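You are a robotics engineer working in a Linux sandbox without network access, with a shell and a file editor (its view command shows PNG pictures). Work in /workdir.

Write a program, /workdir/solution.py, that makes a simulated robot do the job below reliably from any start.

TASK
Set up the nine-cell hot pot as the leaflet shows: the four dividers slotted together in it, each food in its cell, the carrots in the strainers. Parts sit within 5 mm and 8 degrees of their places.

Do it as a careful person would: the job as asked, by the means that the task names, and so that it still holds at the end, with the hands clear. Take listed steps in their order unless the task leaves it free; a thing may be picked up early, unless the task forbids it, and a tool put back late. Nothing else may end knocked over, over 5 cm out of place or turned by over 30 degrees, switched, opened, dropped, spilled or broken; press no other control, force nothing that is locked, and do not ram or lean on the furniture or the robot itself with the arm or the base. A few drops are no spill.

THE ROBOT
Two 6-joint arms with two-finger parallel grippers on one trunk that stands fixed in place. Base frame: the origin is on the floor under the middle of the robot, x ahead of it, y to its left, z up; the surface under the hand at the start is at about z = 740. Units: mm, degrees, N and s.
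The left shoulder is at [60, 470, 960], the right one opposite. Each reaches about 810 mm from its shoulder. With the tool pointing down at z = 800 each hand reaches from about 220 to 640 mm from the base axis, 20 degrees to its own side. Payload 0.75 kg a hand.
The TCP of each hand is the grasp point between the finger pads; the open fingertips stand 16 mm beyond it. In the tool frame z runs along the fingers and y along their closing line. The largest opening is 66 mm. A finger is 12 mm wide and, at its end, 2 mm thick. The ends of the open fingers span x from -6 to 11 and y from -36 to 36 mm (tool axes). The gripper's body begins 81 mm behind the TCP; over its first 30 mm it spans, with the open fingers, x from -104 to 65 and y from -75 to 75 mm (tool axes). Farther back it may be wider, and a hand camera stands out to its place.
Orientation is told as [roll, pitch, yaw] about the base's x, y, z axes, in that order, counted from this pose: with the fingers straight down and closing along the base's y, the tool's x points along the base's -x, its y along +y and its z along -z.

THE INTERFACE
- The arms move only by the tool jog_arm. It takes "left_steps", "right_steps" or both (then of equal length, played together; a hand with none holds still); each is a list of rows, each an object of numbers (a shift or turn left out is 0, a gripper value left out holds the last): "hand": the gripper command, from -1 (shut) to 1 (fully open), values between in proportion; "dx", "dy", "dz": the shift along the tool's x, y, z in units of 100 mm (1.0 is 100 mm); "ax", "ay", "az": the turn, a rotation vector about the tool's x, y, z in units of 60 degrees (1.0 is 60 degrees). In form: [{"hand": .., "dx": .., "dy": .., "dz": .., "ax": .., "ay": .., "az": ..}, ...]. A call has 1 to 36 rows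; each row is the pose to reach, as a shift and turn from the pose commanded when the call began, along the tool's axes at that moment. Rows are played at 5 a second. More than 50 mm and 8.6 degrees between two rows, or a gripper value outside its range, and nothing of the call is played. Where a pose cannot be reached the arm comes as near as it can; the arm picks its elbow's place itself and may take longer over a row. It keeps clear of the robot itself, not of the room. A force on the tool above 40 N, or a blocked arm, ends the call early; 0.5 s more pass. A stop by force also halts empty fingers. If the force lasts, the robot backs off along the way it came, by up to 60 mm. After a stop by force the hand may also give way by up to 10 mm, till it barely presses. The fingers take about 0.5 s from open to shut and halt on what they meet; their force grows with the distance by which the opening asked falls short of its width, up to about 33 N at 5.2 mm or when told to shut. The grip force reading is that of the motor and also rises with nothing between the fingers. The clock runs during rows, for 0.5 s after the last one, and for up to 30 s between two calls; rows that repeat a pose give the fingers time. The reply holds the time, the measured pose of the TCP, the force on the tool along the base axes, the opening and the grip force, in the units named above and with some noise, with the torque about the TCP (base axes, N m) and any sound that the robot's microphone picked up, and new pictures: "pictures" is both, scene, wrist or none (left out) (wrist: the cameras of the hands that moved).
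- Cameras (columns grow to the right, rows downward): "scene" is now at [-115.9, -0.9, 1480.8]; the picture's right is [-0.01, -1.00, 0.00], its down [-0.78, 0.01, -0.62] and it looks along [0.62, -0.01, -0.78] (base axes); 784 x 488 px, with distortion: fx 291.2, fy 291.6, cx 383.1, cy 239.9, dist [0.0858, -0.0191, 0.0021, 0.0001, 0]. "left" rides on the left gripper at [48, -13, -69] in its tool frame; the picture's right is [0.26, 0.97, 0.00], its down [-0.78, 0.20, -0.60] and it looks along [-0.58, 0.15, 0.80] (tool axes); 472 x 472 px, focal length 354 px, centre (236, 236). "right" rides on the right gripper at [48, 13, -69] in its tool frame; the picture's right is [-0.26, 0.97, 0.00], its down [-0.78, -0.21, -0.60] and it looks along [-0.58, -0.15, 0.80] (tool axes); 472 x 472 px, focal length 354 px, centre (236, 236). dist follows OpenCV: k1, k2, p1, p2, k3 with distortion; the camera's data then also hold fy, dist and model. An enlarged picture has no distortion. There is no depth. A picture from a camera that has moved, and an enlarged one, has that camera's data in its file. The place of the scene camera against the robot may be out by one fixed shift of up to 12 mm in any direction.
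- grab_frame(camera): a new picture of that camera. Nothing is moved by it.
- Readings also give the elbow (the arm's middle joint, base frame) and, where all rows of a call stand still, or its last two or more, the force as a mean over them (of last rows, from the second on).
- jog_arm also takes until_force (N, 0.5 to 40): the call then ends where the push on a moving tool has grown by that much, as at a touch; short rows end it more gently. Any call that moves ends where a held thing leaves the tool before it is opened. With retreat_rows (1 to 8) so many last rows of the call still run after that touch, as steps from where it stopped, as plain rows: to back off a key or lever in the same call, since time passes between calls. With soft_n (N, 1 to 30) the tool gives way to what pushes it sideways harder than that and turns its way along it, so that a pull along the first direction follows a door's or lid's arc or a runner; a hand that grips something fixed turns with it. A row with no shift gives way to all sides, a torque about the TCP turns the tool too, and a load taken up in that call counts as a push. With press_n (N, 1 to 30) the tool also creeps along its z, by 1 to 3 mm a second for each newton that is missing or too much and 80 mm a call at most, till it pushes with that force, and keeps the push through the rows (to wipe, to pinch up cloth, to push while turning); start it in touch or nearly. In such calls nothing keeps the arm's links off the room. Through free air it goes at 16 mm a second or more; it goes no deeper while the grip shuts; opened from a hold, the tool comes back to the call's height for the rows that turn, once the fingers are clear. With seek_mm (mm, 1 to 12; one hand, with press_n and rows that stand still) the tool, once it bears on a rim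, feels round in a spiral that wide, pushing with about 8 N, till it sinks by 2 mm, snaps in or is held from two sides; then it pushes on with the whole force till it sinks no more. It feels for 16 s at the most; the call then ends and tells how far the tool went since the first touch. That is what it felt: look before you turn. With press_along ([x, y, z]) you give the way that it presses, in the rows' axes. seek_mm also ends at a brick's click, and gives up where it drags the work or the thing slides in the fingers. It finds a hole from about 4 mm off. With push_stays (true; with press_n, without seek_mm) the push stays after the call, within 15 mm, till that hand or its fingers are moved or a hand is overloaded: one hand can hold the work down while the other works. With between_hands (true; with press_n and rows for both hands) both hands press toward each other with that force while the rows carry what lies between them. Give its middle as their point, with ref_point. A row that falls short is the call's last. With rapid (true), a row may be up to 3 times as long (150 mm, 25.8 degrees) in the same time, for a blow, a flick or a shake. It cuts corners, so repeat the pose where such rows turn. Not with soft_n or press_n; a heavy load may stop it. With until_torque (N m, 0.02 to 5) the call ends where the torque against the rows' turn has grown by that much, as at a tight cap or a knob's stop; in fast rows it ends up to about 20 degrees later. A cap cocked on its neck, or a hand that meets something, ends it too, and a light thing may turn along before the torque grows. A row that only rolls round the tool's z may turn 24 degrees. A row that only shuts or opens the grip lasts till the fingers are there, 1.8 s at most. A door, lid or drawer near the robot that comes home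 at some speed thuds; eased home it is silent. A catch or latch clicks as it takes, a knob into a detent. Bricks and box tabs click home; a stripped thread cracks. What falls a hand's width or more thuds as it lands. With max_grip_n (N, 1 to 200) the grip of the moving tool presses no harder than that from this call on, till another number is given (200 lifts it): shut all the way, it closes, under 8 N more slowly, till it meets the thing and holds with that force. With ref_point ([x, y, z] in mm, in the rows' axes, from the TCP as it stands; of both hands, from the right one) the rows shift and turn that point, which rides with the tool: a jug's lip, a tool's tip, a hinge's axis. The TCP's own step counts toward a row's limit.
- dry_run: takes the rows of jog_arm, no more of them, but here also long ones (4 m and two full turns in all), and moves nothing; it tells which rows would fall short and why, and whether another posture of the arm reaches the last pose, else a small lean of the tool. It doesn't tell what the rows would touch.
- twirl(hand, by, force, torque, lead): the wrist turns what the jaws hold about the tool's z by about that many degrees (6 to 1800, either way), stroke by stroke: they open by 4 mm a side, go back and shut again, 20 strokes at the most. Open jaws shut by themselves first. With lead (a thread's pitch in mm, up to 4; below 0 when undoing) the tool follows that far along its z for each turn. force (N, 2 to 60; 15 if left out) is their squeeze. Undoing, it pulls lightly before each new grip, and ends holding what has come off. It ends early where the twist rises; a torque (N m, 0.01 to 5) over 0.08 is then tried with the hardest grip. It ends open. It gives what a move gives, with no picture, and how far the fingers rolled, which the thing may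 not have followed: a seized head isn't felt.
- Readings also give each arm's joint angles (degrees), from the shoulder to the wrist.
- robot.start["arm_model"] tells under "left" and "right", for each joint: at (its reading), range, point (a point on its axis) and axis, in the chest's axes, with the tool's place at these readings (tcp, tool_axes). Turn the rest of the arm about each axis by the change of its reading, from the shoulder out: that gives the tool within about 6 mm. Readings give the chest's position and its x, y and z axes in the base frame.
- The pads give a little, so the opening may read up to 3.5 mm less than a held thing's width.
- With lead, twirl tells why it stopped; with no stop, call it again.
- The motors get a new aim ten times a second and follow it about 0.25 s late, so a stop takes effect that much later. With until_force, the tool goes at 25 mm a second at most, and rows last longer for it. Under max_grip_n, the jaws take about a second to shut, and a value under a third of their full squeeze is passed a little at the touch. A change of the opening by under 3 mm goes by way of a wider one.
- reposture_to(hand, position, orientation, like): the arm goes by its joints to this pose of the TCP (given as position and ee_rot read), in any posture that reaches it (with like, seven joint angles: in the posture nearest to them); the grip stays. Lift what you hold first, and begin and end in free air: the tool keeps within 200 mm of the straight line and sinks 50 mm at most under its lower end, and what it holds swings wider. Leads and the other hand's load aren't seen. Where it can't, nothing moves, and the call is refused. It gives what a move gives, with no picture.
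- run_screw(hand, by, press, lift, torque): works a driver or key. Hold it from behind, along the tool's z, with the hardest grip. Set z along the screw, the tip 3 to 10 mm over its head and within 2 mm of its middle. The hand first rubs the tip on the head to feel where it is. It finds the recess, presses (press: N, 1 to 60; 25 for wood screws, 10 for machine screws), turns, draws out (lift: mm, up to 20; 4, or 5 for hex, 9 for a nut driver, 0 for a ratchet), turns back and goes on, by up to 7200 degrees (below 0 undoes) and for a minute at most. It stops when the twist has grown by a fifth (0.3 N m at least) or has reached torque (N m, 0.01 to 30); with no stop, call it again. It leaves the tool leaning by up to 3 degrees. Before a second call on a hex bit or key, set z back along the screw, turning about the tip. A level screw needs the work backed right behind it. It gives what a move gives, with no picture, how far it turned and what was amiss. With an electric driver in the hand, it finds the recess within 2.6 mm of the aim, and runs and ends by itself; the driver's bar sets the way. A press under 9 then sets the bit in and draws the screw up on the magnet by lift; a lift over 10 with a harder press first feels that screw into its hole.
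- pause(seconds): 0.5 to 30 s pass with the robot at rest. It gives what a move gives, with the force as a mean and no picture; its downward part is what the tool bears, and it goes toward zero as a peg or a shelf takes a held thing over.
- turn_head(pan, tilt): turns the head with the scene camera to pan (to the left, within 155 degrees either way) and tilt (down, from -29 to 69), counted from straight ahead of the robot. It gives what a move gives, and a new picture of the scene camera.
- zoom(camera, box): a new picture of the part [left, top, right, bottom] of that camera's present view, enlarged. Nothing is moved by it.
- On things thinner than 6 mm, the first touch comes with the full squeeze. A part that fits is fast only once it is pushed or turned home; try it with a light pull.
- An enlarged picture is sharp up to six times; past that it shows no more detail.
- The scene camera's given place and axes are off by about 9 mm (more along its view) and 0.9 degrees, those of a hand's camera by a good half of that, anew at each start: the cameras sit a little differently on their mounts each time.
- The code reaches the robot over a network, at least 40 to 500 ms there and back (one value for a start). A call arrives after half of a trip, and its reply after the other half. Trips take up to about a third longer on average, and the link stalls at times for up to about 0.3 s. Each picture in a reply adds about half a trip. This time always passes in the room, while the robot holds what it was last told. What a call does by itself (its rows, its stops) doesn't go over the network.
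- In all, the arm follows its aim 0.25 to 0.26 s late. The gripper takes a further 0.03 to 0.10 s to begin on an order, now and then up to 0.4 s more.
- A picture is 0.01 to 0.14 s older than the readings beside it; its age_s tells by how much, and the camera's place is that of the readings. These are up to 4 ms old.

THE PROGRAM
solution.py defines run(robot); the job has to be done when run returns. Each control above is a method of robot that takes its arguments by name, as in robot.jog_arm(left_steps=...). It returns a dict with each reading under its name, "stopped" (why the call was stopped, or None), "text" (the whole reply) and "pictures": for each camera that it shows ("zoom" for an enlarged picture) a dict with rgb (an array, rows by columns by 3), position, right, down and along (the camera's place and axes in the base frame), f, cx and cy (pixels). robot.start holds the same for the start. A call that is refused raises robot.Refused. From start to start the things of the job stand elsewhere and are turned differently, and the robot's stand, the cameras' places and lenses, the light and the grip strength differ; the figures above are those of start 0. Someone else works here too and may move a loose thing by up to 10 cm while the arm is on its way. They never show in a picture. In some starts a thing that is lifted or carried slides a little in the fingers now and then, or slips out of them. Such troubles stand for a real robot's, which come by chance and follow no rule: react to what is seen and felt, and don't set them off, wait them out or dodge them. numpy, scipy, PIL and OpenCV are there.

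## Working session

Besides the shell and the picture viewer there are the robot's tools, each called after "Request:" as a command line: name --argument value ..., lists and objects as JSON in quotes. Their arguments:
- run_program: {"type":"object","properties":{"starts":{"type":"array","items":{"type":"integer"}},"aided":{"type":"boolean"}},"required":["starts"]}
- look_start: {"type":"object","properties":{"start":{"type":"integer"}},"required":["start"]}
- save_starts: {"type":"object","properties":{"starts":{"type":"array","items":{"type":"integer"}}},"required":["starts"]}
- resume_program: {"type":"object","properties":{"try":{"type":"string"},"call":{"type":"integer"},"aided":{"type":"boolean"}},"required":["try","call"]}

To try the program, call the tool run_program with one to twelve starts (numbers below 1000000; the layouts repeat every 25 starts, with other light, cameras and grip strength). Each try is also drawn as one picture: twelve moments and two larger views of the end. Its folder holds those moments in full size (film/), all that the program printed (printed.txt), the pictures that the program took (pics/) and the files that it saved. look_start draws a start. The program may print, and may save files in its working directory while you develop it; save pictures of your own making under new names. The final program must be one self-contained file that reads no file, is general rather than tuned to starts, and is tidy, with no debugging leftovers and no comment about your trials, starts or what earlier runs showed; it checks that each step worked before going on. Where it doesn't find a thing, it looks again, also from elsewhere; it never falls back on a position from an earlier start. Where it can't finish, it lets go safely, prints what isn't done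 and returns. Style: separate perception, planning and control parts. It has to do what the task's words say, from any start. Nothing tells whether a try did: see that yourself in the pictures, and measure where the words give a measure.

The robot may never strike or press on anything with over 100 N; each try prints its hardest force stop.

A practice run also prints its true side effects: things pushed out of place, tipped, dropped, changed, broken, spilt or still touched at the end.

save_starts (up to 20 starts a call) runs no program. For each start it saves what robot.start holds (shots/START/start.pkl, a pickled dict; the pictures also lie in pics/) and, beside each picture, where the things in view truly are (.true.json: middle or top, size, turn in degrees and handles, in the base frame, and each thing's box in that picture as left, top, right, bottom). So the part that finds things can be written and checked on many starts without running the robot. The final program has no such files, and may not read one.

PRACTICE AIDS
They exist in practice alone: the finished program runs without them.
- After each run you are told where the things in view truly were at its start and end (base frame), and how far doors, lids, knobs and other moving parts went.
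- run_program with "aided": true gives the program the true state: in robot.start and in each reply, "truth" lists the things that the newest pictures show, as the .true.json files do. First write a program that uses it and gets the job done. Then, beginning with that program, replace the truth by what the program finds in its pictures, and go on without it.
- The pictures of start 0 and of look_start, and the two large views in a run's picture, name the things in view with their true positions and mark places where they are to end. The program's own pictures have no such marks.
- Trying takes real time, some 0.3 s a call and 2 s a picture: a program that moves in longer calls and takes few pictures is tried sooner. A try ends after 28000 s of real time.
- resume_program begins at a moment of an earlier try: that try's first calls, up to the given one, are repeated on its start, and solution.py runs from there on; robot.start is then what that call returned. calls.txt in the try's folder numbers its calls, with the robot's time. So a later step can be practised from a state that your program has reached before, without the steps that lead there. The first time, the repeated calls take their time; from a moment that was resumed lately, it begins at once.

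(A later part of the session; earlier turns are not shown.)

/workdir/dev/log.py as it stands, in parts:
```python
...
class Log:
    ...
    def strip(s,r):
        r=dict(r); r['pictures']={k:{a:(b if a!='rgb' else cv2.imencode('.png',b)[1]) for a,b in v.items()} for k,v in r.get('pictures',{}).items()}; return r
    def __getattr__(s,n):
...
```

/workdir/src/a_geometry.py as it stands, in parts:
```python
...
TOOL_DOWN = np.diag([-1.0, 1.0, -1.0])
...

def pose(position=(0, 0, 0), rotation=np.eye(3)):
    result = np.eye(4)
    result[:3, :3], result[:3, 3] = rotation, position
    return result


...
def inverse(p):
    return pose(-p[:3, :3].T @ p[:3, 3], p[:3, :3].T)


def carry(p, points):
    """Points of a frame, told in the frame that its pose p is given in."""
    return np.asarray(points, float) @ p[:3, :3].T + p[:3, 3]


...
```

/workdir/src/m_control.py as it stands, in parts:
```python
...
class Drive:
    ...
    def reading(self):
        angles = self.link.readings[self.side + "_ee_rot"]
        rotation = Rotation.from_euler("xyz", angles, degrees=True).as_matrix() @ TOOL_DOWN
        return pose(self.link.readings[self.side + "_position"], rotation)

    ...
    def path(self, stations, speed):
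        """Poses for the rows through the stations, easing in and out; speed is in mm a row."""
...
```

Request:
run_program --starts '[0,5,16]' --aided true

```text
start 0: the program ran to its end; ended at 389 s after 223 calls; force stops 0; side effects: none; picture: runs/011_start0/film.png
truly, at the start (base frame, mm): square pot middle [532.0, 32.0, 772.0], turned -91.0 degrees; slotted divider middle [577.0, 346.0, 777.0], turned -13.0 degrees; slotted divider middle [560.0, 278.0, 777.0], turned -13.0 degrees; slotted divider middle [569.0, 312.0, 777.0], turned -13.0 degrees; slotted divider middle [552.0, 244.0, 777.0], turned -13.0 degrees; strainer middle [691.0, -206.0, 790.0], turned -84.0 degrees; strainer middle [687.0, -310.0, 790.0], turned -66.0 degrees; corn round middle [428.0, -176.0, 756.0], turned -101.0 degrees; corn round middle [492.0, -322.0, 756.0], turned -91.0 degrees; tofu cube middle [499.0, -180.0, 761.0], turned -95.0 degrees; tofu cube middle [567.0, -254.0, 761.0], turned -87.0 degrees; shiitake mushroom middle [425.0, -247.0, 756.0], turned -99.0 degrees; shiitake mushroom middle [563.0, -325.0, 756.0], turned -85.0 degrees; carrot round middle [421.0, -318.0, 756.0], turned -97.0 degrees; carrot round middle [570.0, -183.0, 756.0], turned -89.0 degrees; soup base block middle [496.0, -251.0, 757.0], turned -93.0 degrees
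truly, at the end (base frame, mm): square pot middle [350.0, 33.0, 772.0], turned -91.0 degrees; slotted divider middle [577.0, 346.0, 777.0], turned -13.0 degrees; slotted divider middle [560.0, 278.0, 777.0], turned -13.0 degrees; slotted divider middle [569.0, 312.0, 777.0], turned -13.0 degrees; slotted divider middle [552.0, 244.0, 777.0], turned -13.0 degrees; strainer middle [691.0, -206.0, 790.0], turned -84.0 degrees; strainer middle [687.0, -310.0, 790.0], turned -66.0 degrees; corn round middle [428.0, -176.0, 756.0], turned -101.0 degrees; corn round middle [492.0, -322.0, 756.0], turned -91.0 degrees; tofu cube middle [499.0, -180.0, 761.0], turned -95.0 degrees; tofu cube middle [567.0, -254.0, 761.0], turned -87.0 degrees; shiitake mushroom middle [425.0, -247.0, 756.0], turned -99.0 degrees; shiitake mushroom middle [563.0, -325.0, 756.0], turned -85.0 degrees; carrot round middle [421.0, -318.0, 756.0], turned -97.0 degrees; carrot round middle [570.0, -183.0, 756.0], turned -89.0 degrees; soup base block middle [496.0, -251.0, 757.0], turned -93.0 degrees

[[ 0.01 -0.06  0.02  0.02 -0.03  0.  ]
 [ 0.   -0.14 -0.12 -0.05 -0.11 -0.01]
 [ 0.24  0.21  0.23  0.16  0.05  0.35]
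 [ 0.    0.06  0.05  0.    0.    0.  ]]
[[ 0.   -0.1  -0.    0.02  0.04 -0.01]
 [ 0.   -0.13 -0.17 -0.27  0.28  0.02]
 [ 0.33  0.35  0.33  0.16  0.11  0.35]
 [ 0.    0.05  0.07  0.03 -0.02  0.  ]]

start 5: the program ran to its end; ended at 377 s after 230 calls; force stops 0; side effects: none; picture: runs/011_start5/film.png
truly, at the start (base frame, mm): square pot middle [514.0, 22.0, 772.0], turned -93.0 degrees; slotted divider middle [550.0, 346.0, 777.0], turned -13.0 degrees; slotted divider middle [534.0, 277.0, 777.0], turned -13.0 degrees; slotted divider middle [542.0, 312.0, 777.0], turned -13.0 degrees; slotted divider middle [527.0, 243.0, 777.0], turned -13.0 degrees; strainer middle [713.0, -197.0, 790.0], turned -84.0 degrees; strainer middle [727.0, -312.0, 790.0], turned -61.0 degrees; corn round middle [431.0, -185.0, 756.0], turned -97.0 degrees; corn round middle [505.0, -326.0, 756.0], turned -87.0 degrees; tofu cube middle [502.0, -184.0, 761.0], turned -91.0 degrees; tofu cube middle [574.0, -253.0, 761.0], turned -83.0 degrees; shiitake mushroom middle [432.0, -256.0, 756.0], turned -95.0 degrees; shiitake mushroom middle [576.0, -324.0, 756.0], turned -81.0 degrees; carrot round middle [434.0, -327.0, 756.0], turned -93.0 degrees; carrot round middle [573.0, -182.0, 756.0], turned -85.0 degrees; soup base block middle [503.0, -255.0, 757.0], turned -89.0 degrees
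truly, at the end (base frame, mm): square pot middle [320.0, 66.0, 772.0], turned -107.0 degrees; slotted divider middle [550.0, 346.0, 777.0], turned -13.0 degrees; slotted divider middle [534.0, 277.0, 777.0], turned -13.0 degrees; slotted divider middle [542.0, 312.0, 777.0], turned -13.0 degrees; slotted divider middle [527.0, 243.0, 777.0], turned -13.0 degrees; strainer middle [713.0, -197.0, 790.0], turned -84.0 degrees; strainer middle [727.0, -312.0, 790.0], turned -61.0 degrees; corn round middle [431.0, -185.0, 756.0], turned -97.0 degrees; tofu cube middle [502.0, -184.0, 761.0], turned -91.0 degrees; tofu cube middle [574.0, -253.0, 761.0], turned -83.0 degrees; shiitake mushroom middle [576.0, -324.0, 756.0], turned -81.0 degrees; carrot round middle [434.0, -327.0, 756.0], turned -93.0 degrees; carrot round middle [573.0, -182.0, 756.0], turned -85.0 degrees; soup base block middle [503.0, -255.0, 757.0], turned -89.0 degrees; food tray middle [503.0, -255.0, 745.0], turned -89.0 degrees; divider rack middle [538.0, 295.0, 754.0], turned -103.0 degrees

[[ 0.01 -0.05 -0.02  0.01  0.02  0.02]
 [ 0.   -0.13 -0.17 -0.13  0.03 -0.01]
 [ 0.35  0.19  0.27  0.18  0.07  0.32]
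 [ 0.    0.06  0.06  0.01  0.    0.  ]]
[[-0.01 -0.07  0.03  0.01  0.01 -0.02]
 [ 0.   -0.14 -0.15 -0.24 -0.03  0.01]
 [ 0.29  0.23  0.21  0.18  0.11  0.33]
 [ 0.    0.06  0.05  0.02  0.    0.  ]]

start 16: the program ran to its end; ended at 380 s after 214 calls; force stops 0; side effects: none; picture: runs/011_start16/film.png
truly, at the start (base frame, mm): square pot middle [584.0, 19.0, 772.0], turned -93.0 degrees; slotted divider middle [513.0, 340.0, 777.0], turned 12.0 degrees; slotted divider middle [527.0, 271.0, 777.0], turned 12.0 degrees; slotted divider middle [520.0, 306.0, 777.0], turned 12.0 degrees; slotted divider middle [534.0, 237.0, 777.0], turned 12.0 degrees; strainer middle [713.0, -194.0, 790.0], turned -104.0 degrees; strainer middle [685.0, -350.0, 790.0], turned -89.0 degrees; corn round middle [461.0, -183.0, 756.0], turned -100.0 degrees; corn round middle [528.0, -327.0, 756.0], turned -90.0 degrees; tofu cube middle [532.0, -185.0, 761.0], turned -94.0 degrees; tofu cube middle [601.0, -258.0, 761.0], turned -86.0 degrees; shiitake mushroom middle [459.0, -254.0, 756.0], turned -98.0 degrees; shiitake mushroom middle [599.0, -329.0, 756.0], turned -84.0 degrees; carrot round middle [457.0, -325.0, 756.0], turned -96.0 degrees; carrot round middle [603.0, -188.0, 756.0], turned -88.0 degrees; soup base block middle [530.0, -256.0, 757.0], turned -92.0 degrees
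truly, at the end (base frame, mm): square pot middle [345.0, 36.0, 772.0], turned -85.0 degrees; slotted divider middle [513.0, 340.0, 777.0], turned 12.0 degrees; slotted divider middle [527.0, 271.0, 777.0], turned 12.0 degrees; slotted divider middle [520.0, 306.0, 777.0], turned 12.0 degrees; slotted divider middle [534.0, 237.0, 777.0], turned 12.0 degrees; strainer middle [713.0, -194.0, 790.0], turned -104.0 degrees; strainer middle [685.0, -350.0, 790.0], turned -89.0 degrees; corn round middle [461.0, -183.0, 756.0], turned -100.0 degrees; tofu cube middle [532.0, -185.0, 761.0], turned -94.0 degrees; tofu cube middle [601.0, -258.0, 761.0], turned -86.0 degrees; shiitake mushroom middle [459.0, -254.0, 756.0], turned -98.0 degrees; shiitake mushroom middle [599.0, -329.0, 756.0], turned -84.0 degrees; carrot round middle [457.0, -325.0, 756.0], turned -96.0 degrees; carrot round middle [603.0, -188.0, 756.0], turned -88.0 degrees; soup base block middle [530.0, -256.0, 757.0], turned -92.0 degrees; divider rack middle [523.0, 289.0, 754.0], turned -78.0 degrees

[[ 0.01 -0.03  0.   -0.01  0.01 -0.  ]
 [ 0.   -0.14 -0.15 -0.1  -0.24 -0.  ]
 [ 0.25  0.29  0.26  0.14  0.1   0.38]
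 [ 0.    0.06  0.06  0.   -0.    0.  ]]
[[-0.01  0.02  0.01  0.    0.02 -0.03]
 [ 0.   -0.14 -0.16 -0.18 -0.18 -0.01]
 [ 0.32  0.23  0.24  0.16  0.06  0.38]
 [ 0.    0.06  0.06  0.01  0.01  0.  ]]
```

```bash
cd /workdir; ls runs; df -h . | tail -1; du -sh runs
```

```text
003_start1
004_start0
005_start0
006_start0
007_start0
008_start1
009_start1
010_start0
011_start0
011_start16
011_start5
/dev/vda        252G  1.6G   80G   2% /
186M	runs
```

```bash
cd /workdir; cat > dev/dl.py <<'EOF'
import pickle,sys,glob,os,numpy as np,cv2
np.set_printoptions(precision=2,suppress=True,linewidth=190)
def load(run):
    L=pickle.load(open(glob.glob(f'/workdir/runs/{run}/log.pkl')[0],'rb')); out=[]; rd={}
    for i,(n,kw,r) in enumerate(L):
        rd={**rd,**{k:v for k,v in r.items() if k!='pictures'}}
        for k,p in r['pictures'].items():
            p=dict(p); p['rgb']=cv2.imdecode(p['rgb'],1); p['cam']=kw['camera'] if k=='zoom' else k; p['zoom']=k=='zoom'; p['rd']=rd; p['call']=i; out.append(p)
    return out
def mont(ims,path='/workdir/pics/a.png',cols=3,sc=1,labels=None):
    ims=[cv2.resize(i,None,fx=sc,fy=sc,interpolation=cv2.INTER_AREA if sc<1 else cv2.INTER_CUBIC) for i in ims]
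    w=max(i.shape[1] for i in ims); h=max(i.shape[0] for i in ims); W=np.zeros((h*((len(ims)+cols-1)//cols),w*cols,3),np.uint8)
    for k,i in enumerate(ims):
        i=np.ascontiguousarray(i)
        if labels is not None: cv2.putText(i,str(labels[k]),(3,13),0,.45,(255,255,0),1)
        W[h*(k//cols):h*(k//cols)+i.shape[0],w*(k%cols):w*(k%cols)+i.shape[1]]=i
    cv2.imwrite(path,W[...,::-1])
EOF
python3 - <<'EOF'
import sys; sys.path.insert(0,'dev')
from dl import *
P=load('011_start5'); print([(i,p['cam'][0]+'z'*p['zoom']) for i,p in enumerate(P)])
I=[i for i,p in enumerate(P) if p['cam']!='scene'][2:]
mont([P[i]['rgb'] for i in I],cols=8,sc=.45,labels=I)
mont([load(r)[8]['rgb'][:,100:700] for r in('011_start0','011_start5','011_start16')],'pics/b.png',3,.8)
EOF
```

```text
[(0, 's'), (1, 'r'), (2, 'l'), (3, 's'), (4, 'sz'), (5, 'sz'), (6, 'sz'), (7, 'sz'), (8, 'sz'), (9, 'l'), (10, 'l'), (11, 'l'), (12, 'sz'), (13, 'l'), (14, 'l'), (15, 'l'), (16, 'l'), (17, 'l'), (18, 'l'), (19, 'l'), (20, 'l'), (21, 'l'), (22, 'l'), (23, 'l'), (24, 'l'), (25, 'l'), (26, 'r'), (27, 'r'), (28, 'r'), (29, 'r'), (30, 'r'), (31, 'r'), (32, 'r'), (33, 'r'), (34, 'r'), (35, 'r'), (36, 'r'), (37, 'rz'), (38, 'r'), (39, 'r'), (40, 'r'), (41, 'r'), (42, 'r'), (43, 'r'), (44, 'r'), (45, 'rz'), (46, 'r'), (47, 'rz'), (48, 'r'), (49, 'rz'), (50, 'l'), (51, 'l'), (52, 'l'), (53, 'l'), (54, 'l'), (55, 'l'), (56, 'r'), (57, 'r'), (58, 'r'), (59, 'r'), (60, 'r'), (61, 'r')]
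```

View /workdir/pics/a.png

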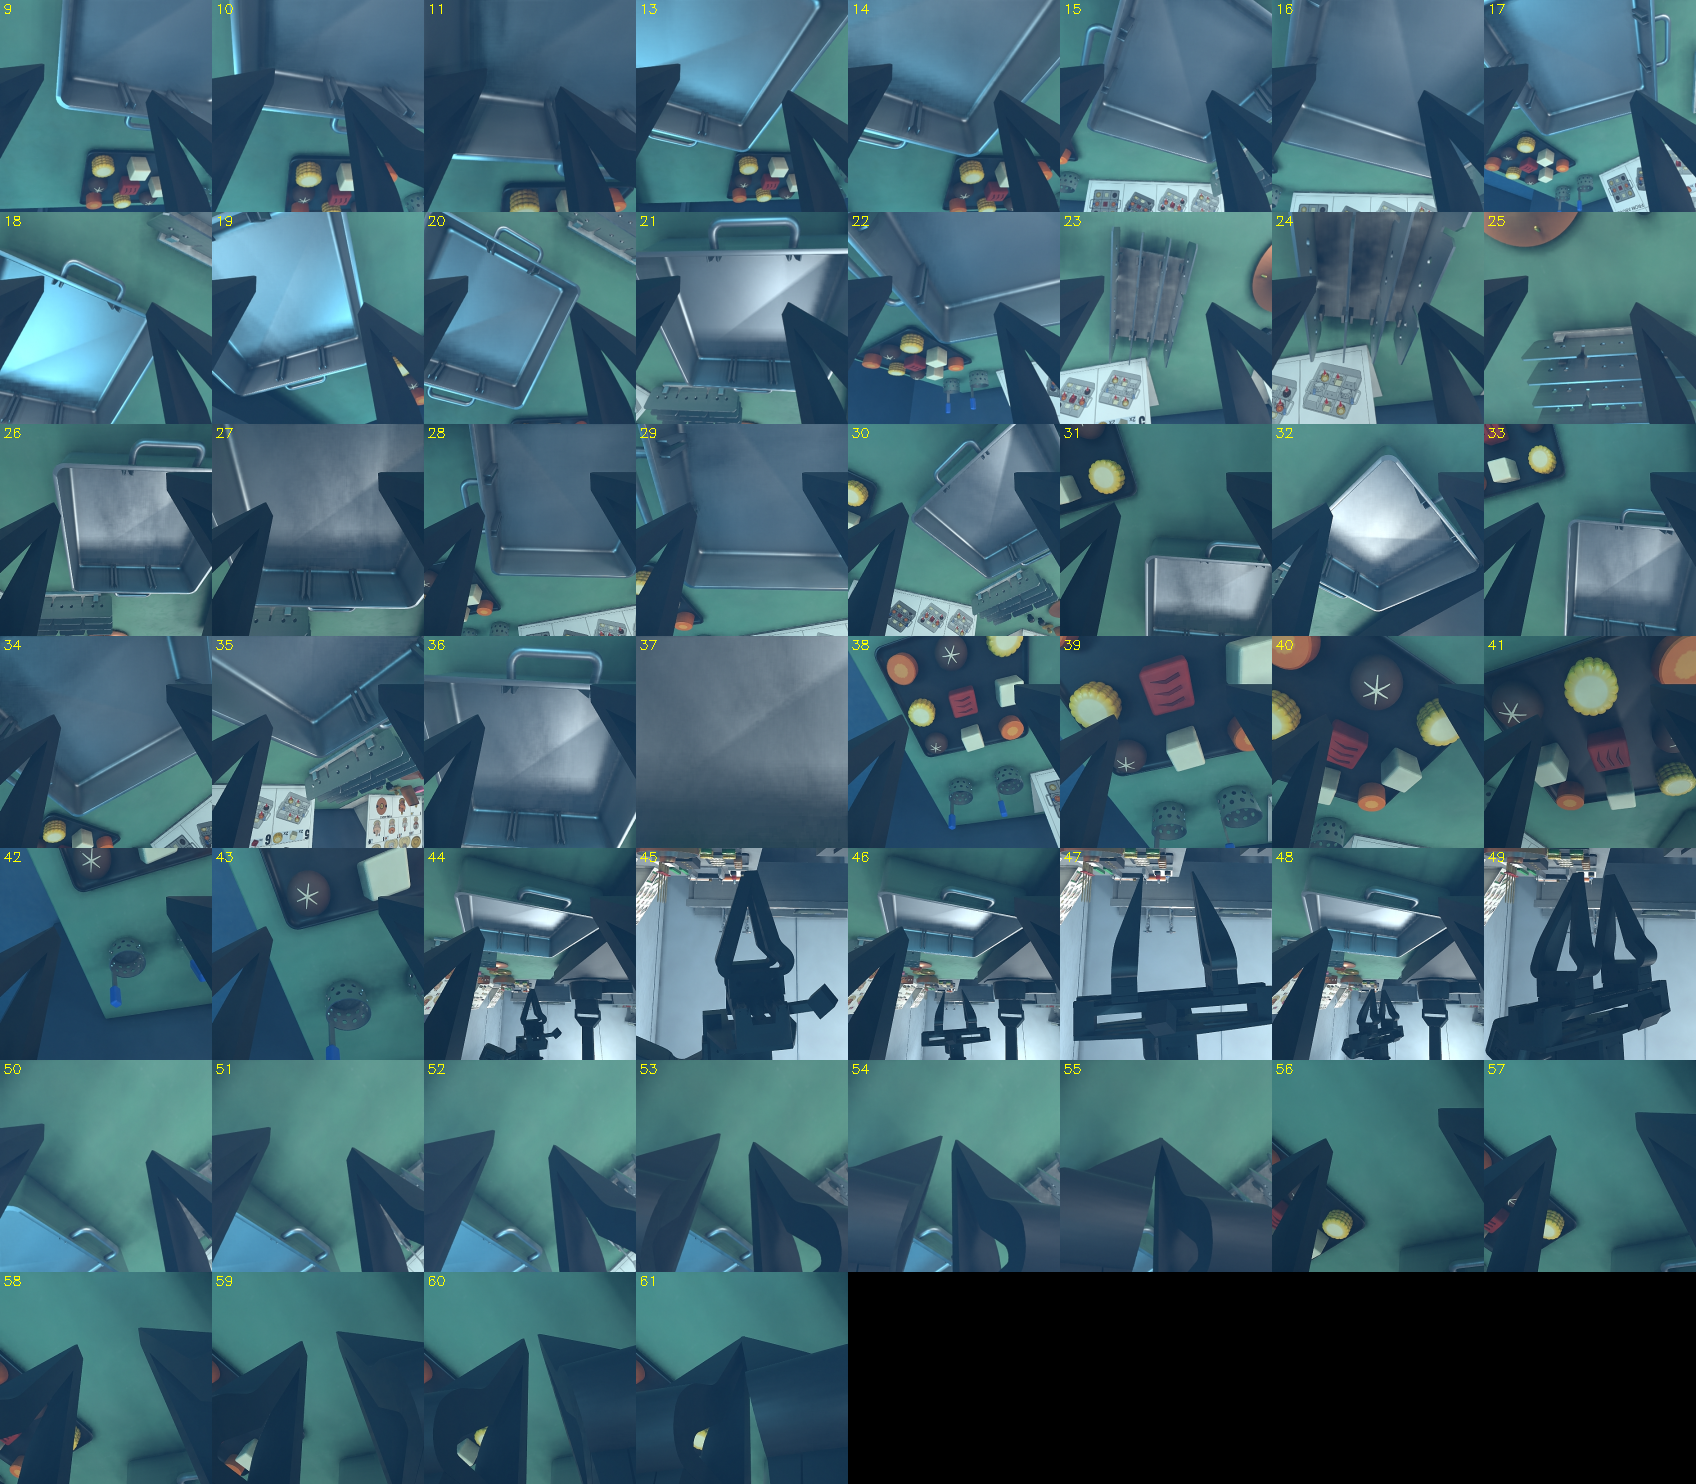

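View /workdir/pics/b.png

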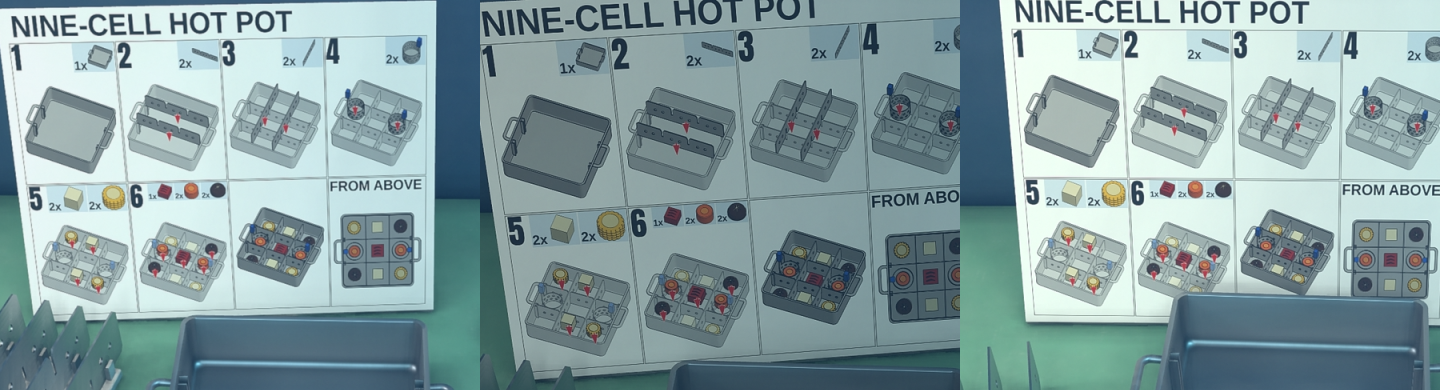

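```bash
cd /workdir; python3 - <<'EOF'
import sys; sys.path.insert(0,'dev')
from dl import *
exec(open('src/a_geometry.py').read())
P=load('011_start0')
def rd(p,s): r=p['rd']; return pose(r[s+'_position'],Rotation.from_euler('xyz',r[s+'_ee_rot'],degrees=True).as_matrix()@TOOL_DOWN)
ims=[]
for i,(ax,off) in ((45,(X,-20*Y)),(47,(Y,0*X))):
    p=P[i]; T=rd(p,'left'); S=4
    u,v=np.meshgrid(np.arange(-100,100,1/S),np.arange(-130,40,1/S))
    W=carry(T,u[...,None]*ax+v[...,None]*Z+off)-p['position']; d=W@p['along']
    im=cv2.remap(p['rgb'],(p['cx']+p['f']*(W@p['right'])/d).astype('f4'),(p['cy']+p['f']*(W@p['down'])/d).astype('f4'),1)
    im=(255*(im/255)**.55).astype('u1')
    for k in range(-100,100,10): im[::3,(k+100)*S]=(255,0,0); cv2.putText(im,str(k),((k+100)*S,10),0,.35,(255,255,0))
    for k in range(-130,40,10): im[(k+130)*S,::3]=(255,0,0); cv2.putText(im,str(k),(0,(k+130)*S),0,.35,(255,255,0))
    ims.append(im); print(carry(inverse(T),p['position']),p['rd']['left_gripper_width'])
mont(ims,cols=2)
EOF
```

```text
[   0.72 -411.31   -8.48] 40.1
[411.69   2.96  -9.41] 40.1
```

View /workdir/pics/a.png

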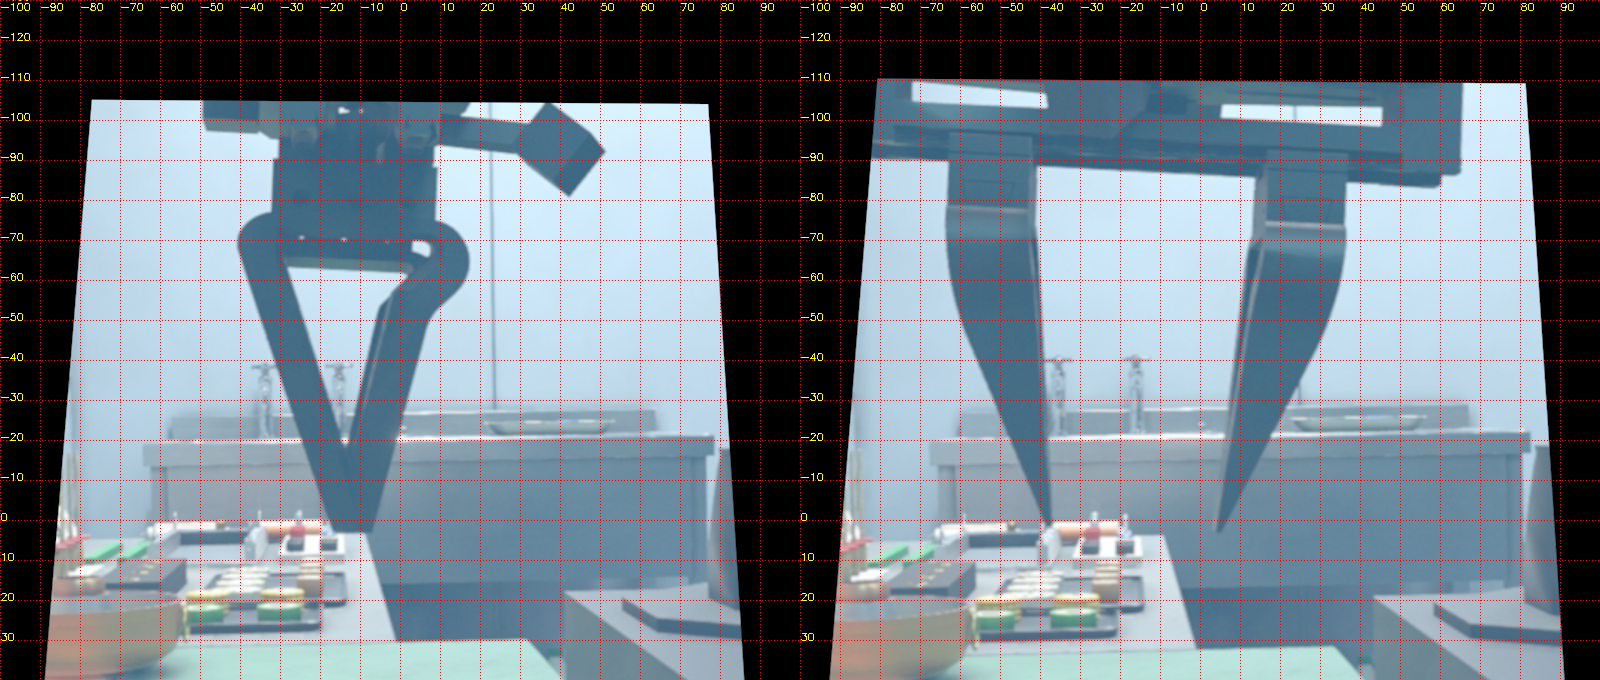

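```bash
cd /workdir
python3 - <<'EOF'
import sys; sys.path.insert(0,'dev')
from dl import *
P=load('011_start0'); Q=load('011_start5'); S=load('011_start16')
up=lambda i,k:cv2.resize(i,None,fx=k,fy=k,interpolation=cv2.INTER_CUBIC)
mont([P[37]['rgb'],up(Q[36]['rgb'][0:160,100:420],3)[:,:480],up(Q[36]['rgb'][312:472,170:330],3),up(P[12]['rgb'][:240,90:330],2),up(P[12]['rgb'][248:,90:330],2),up(P[12]['rgb'][100:340,480:720],2)],cols=3)
EOF
```

```text
(no output)
```

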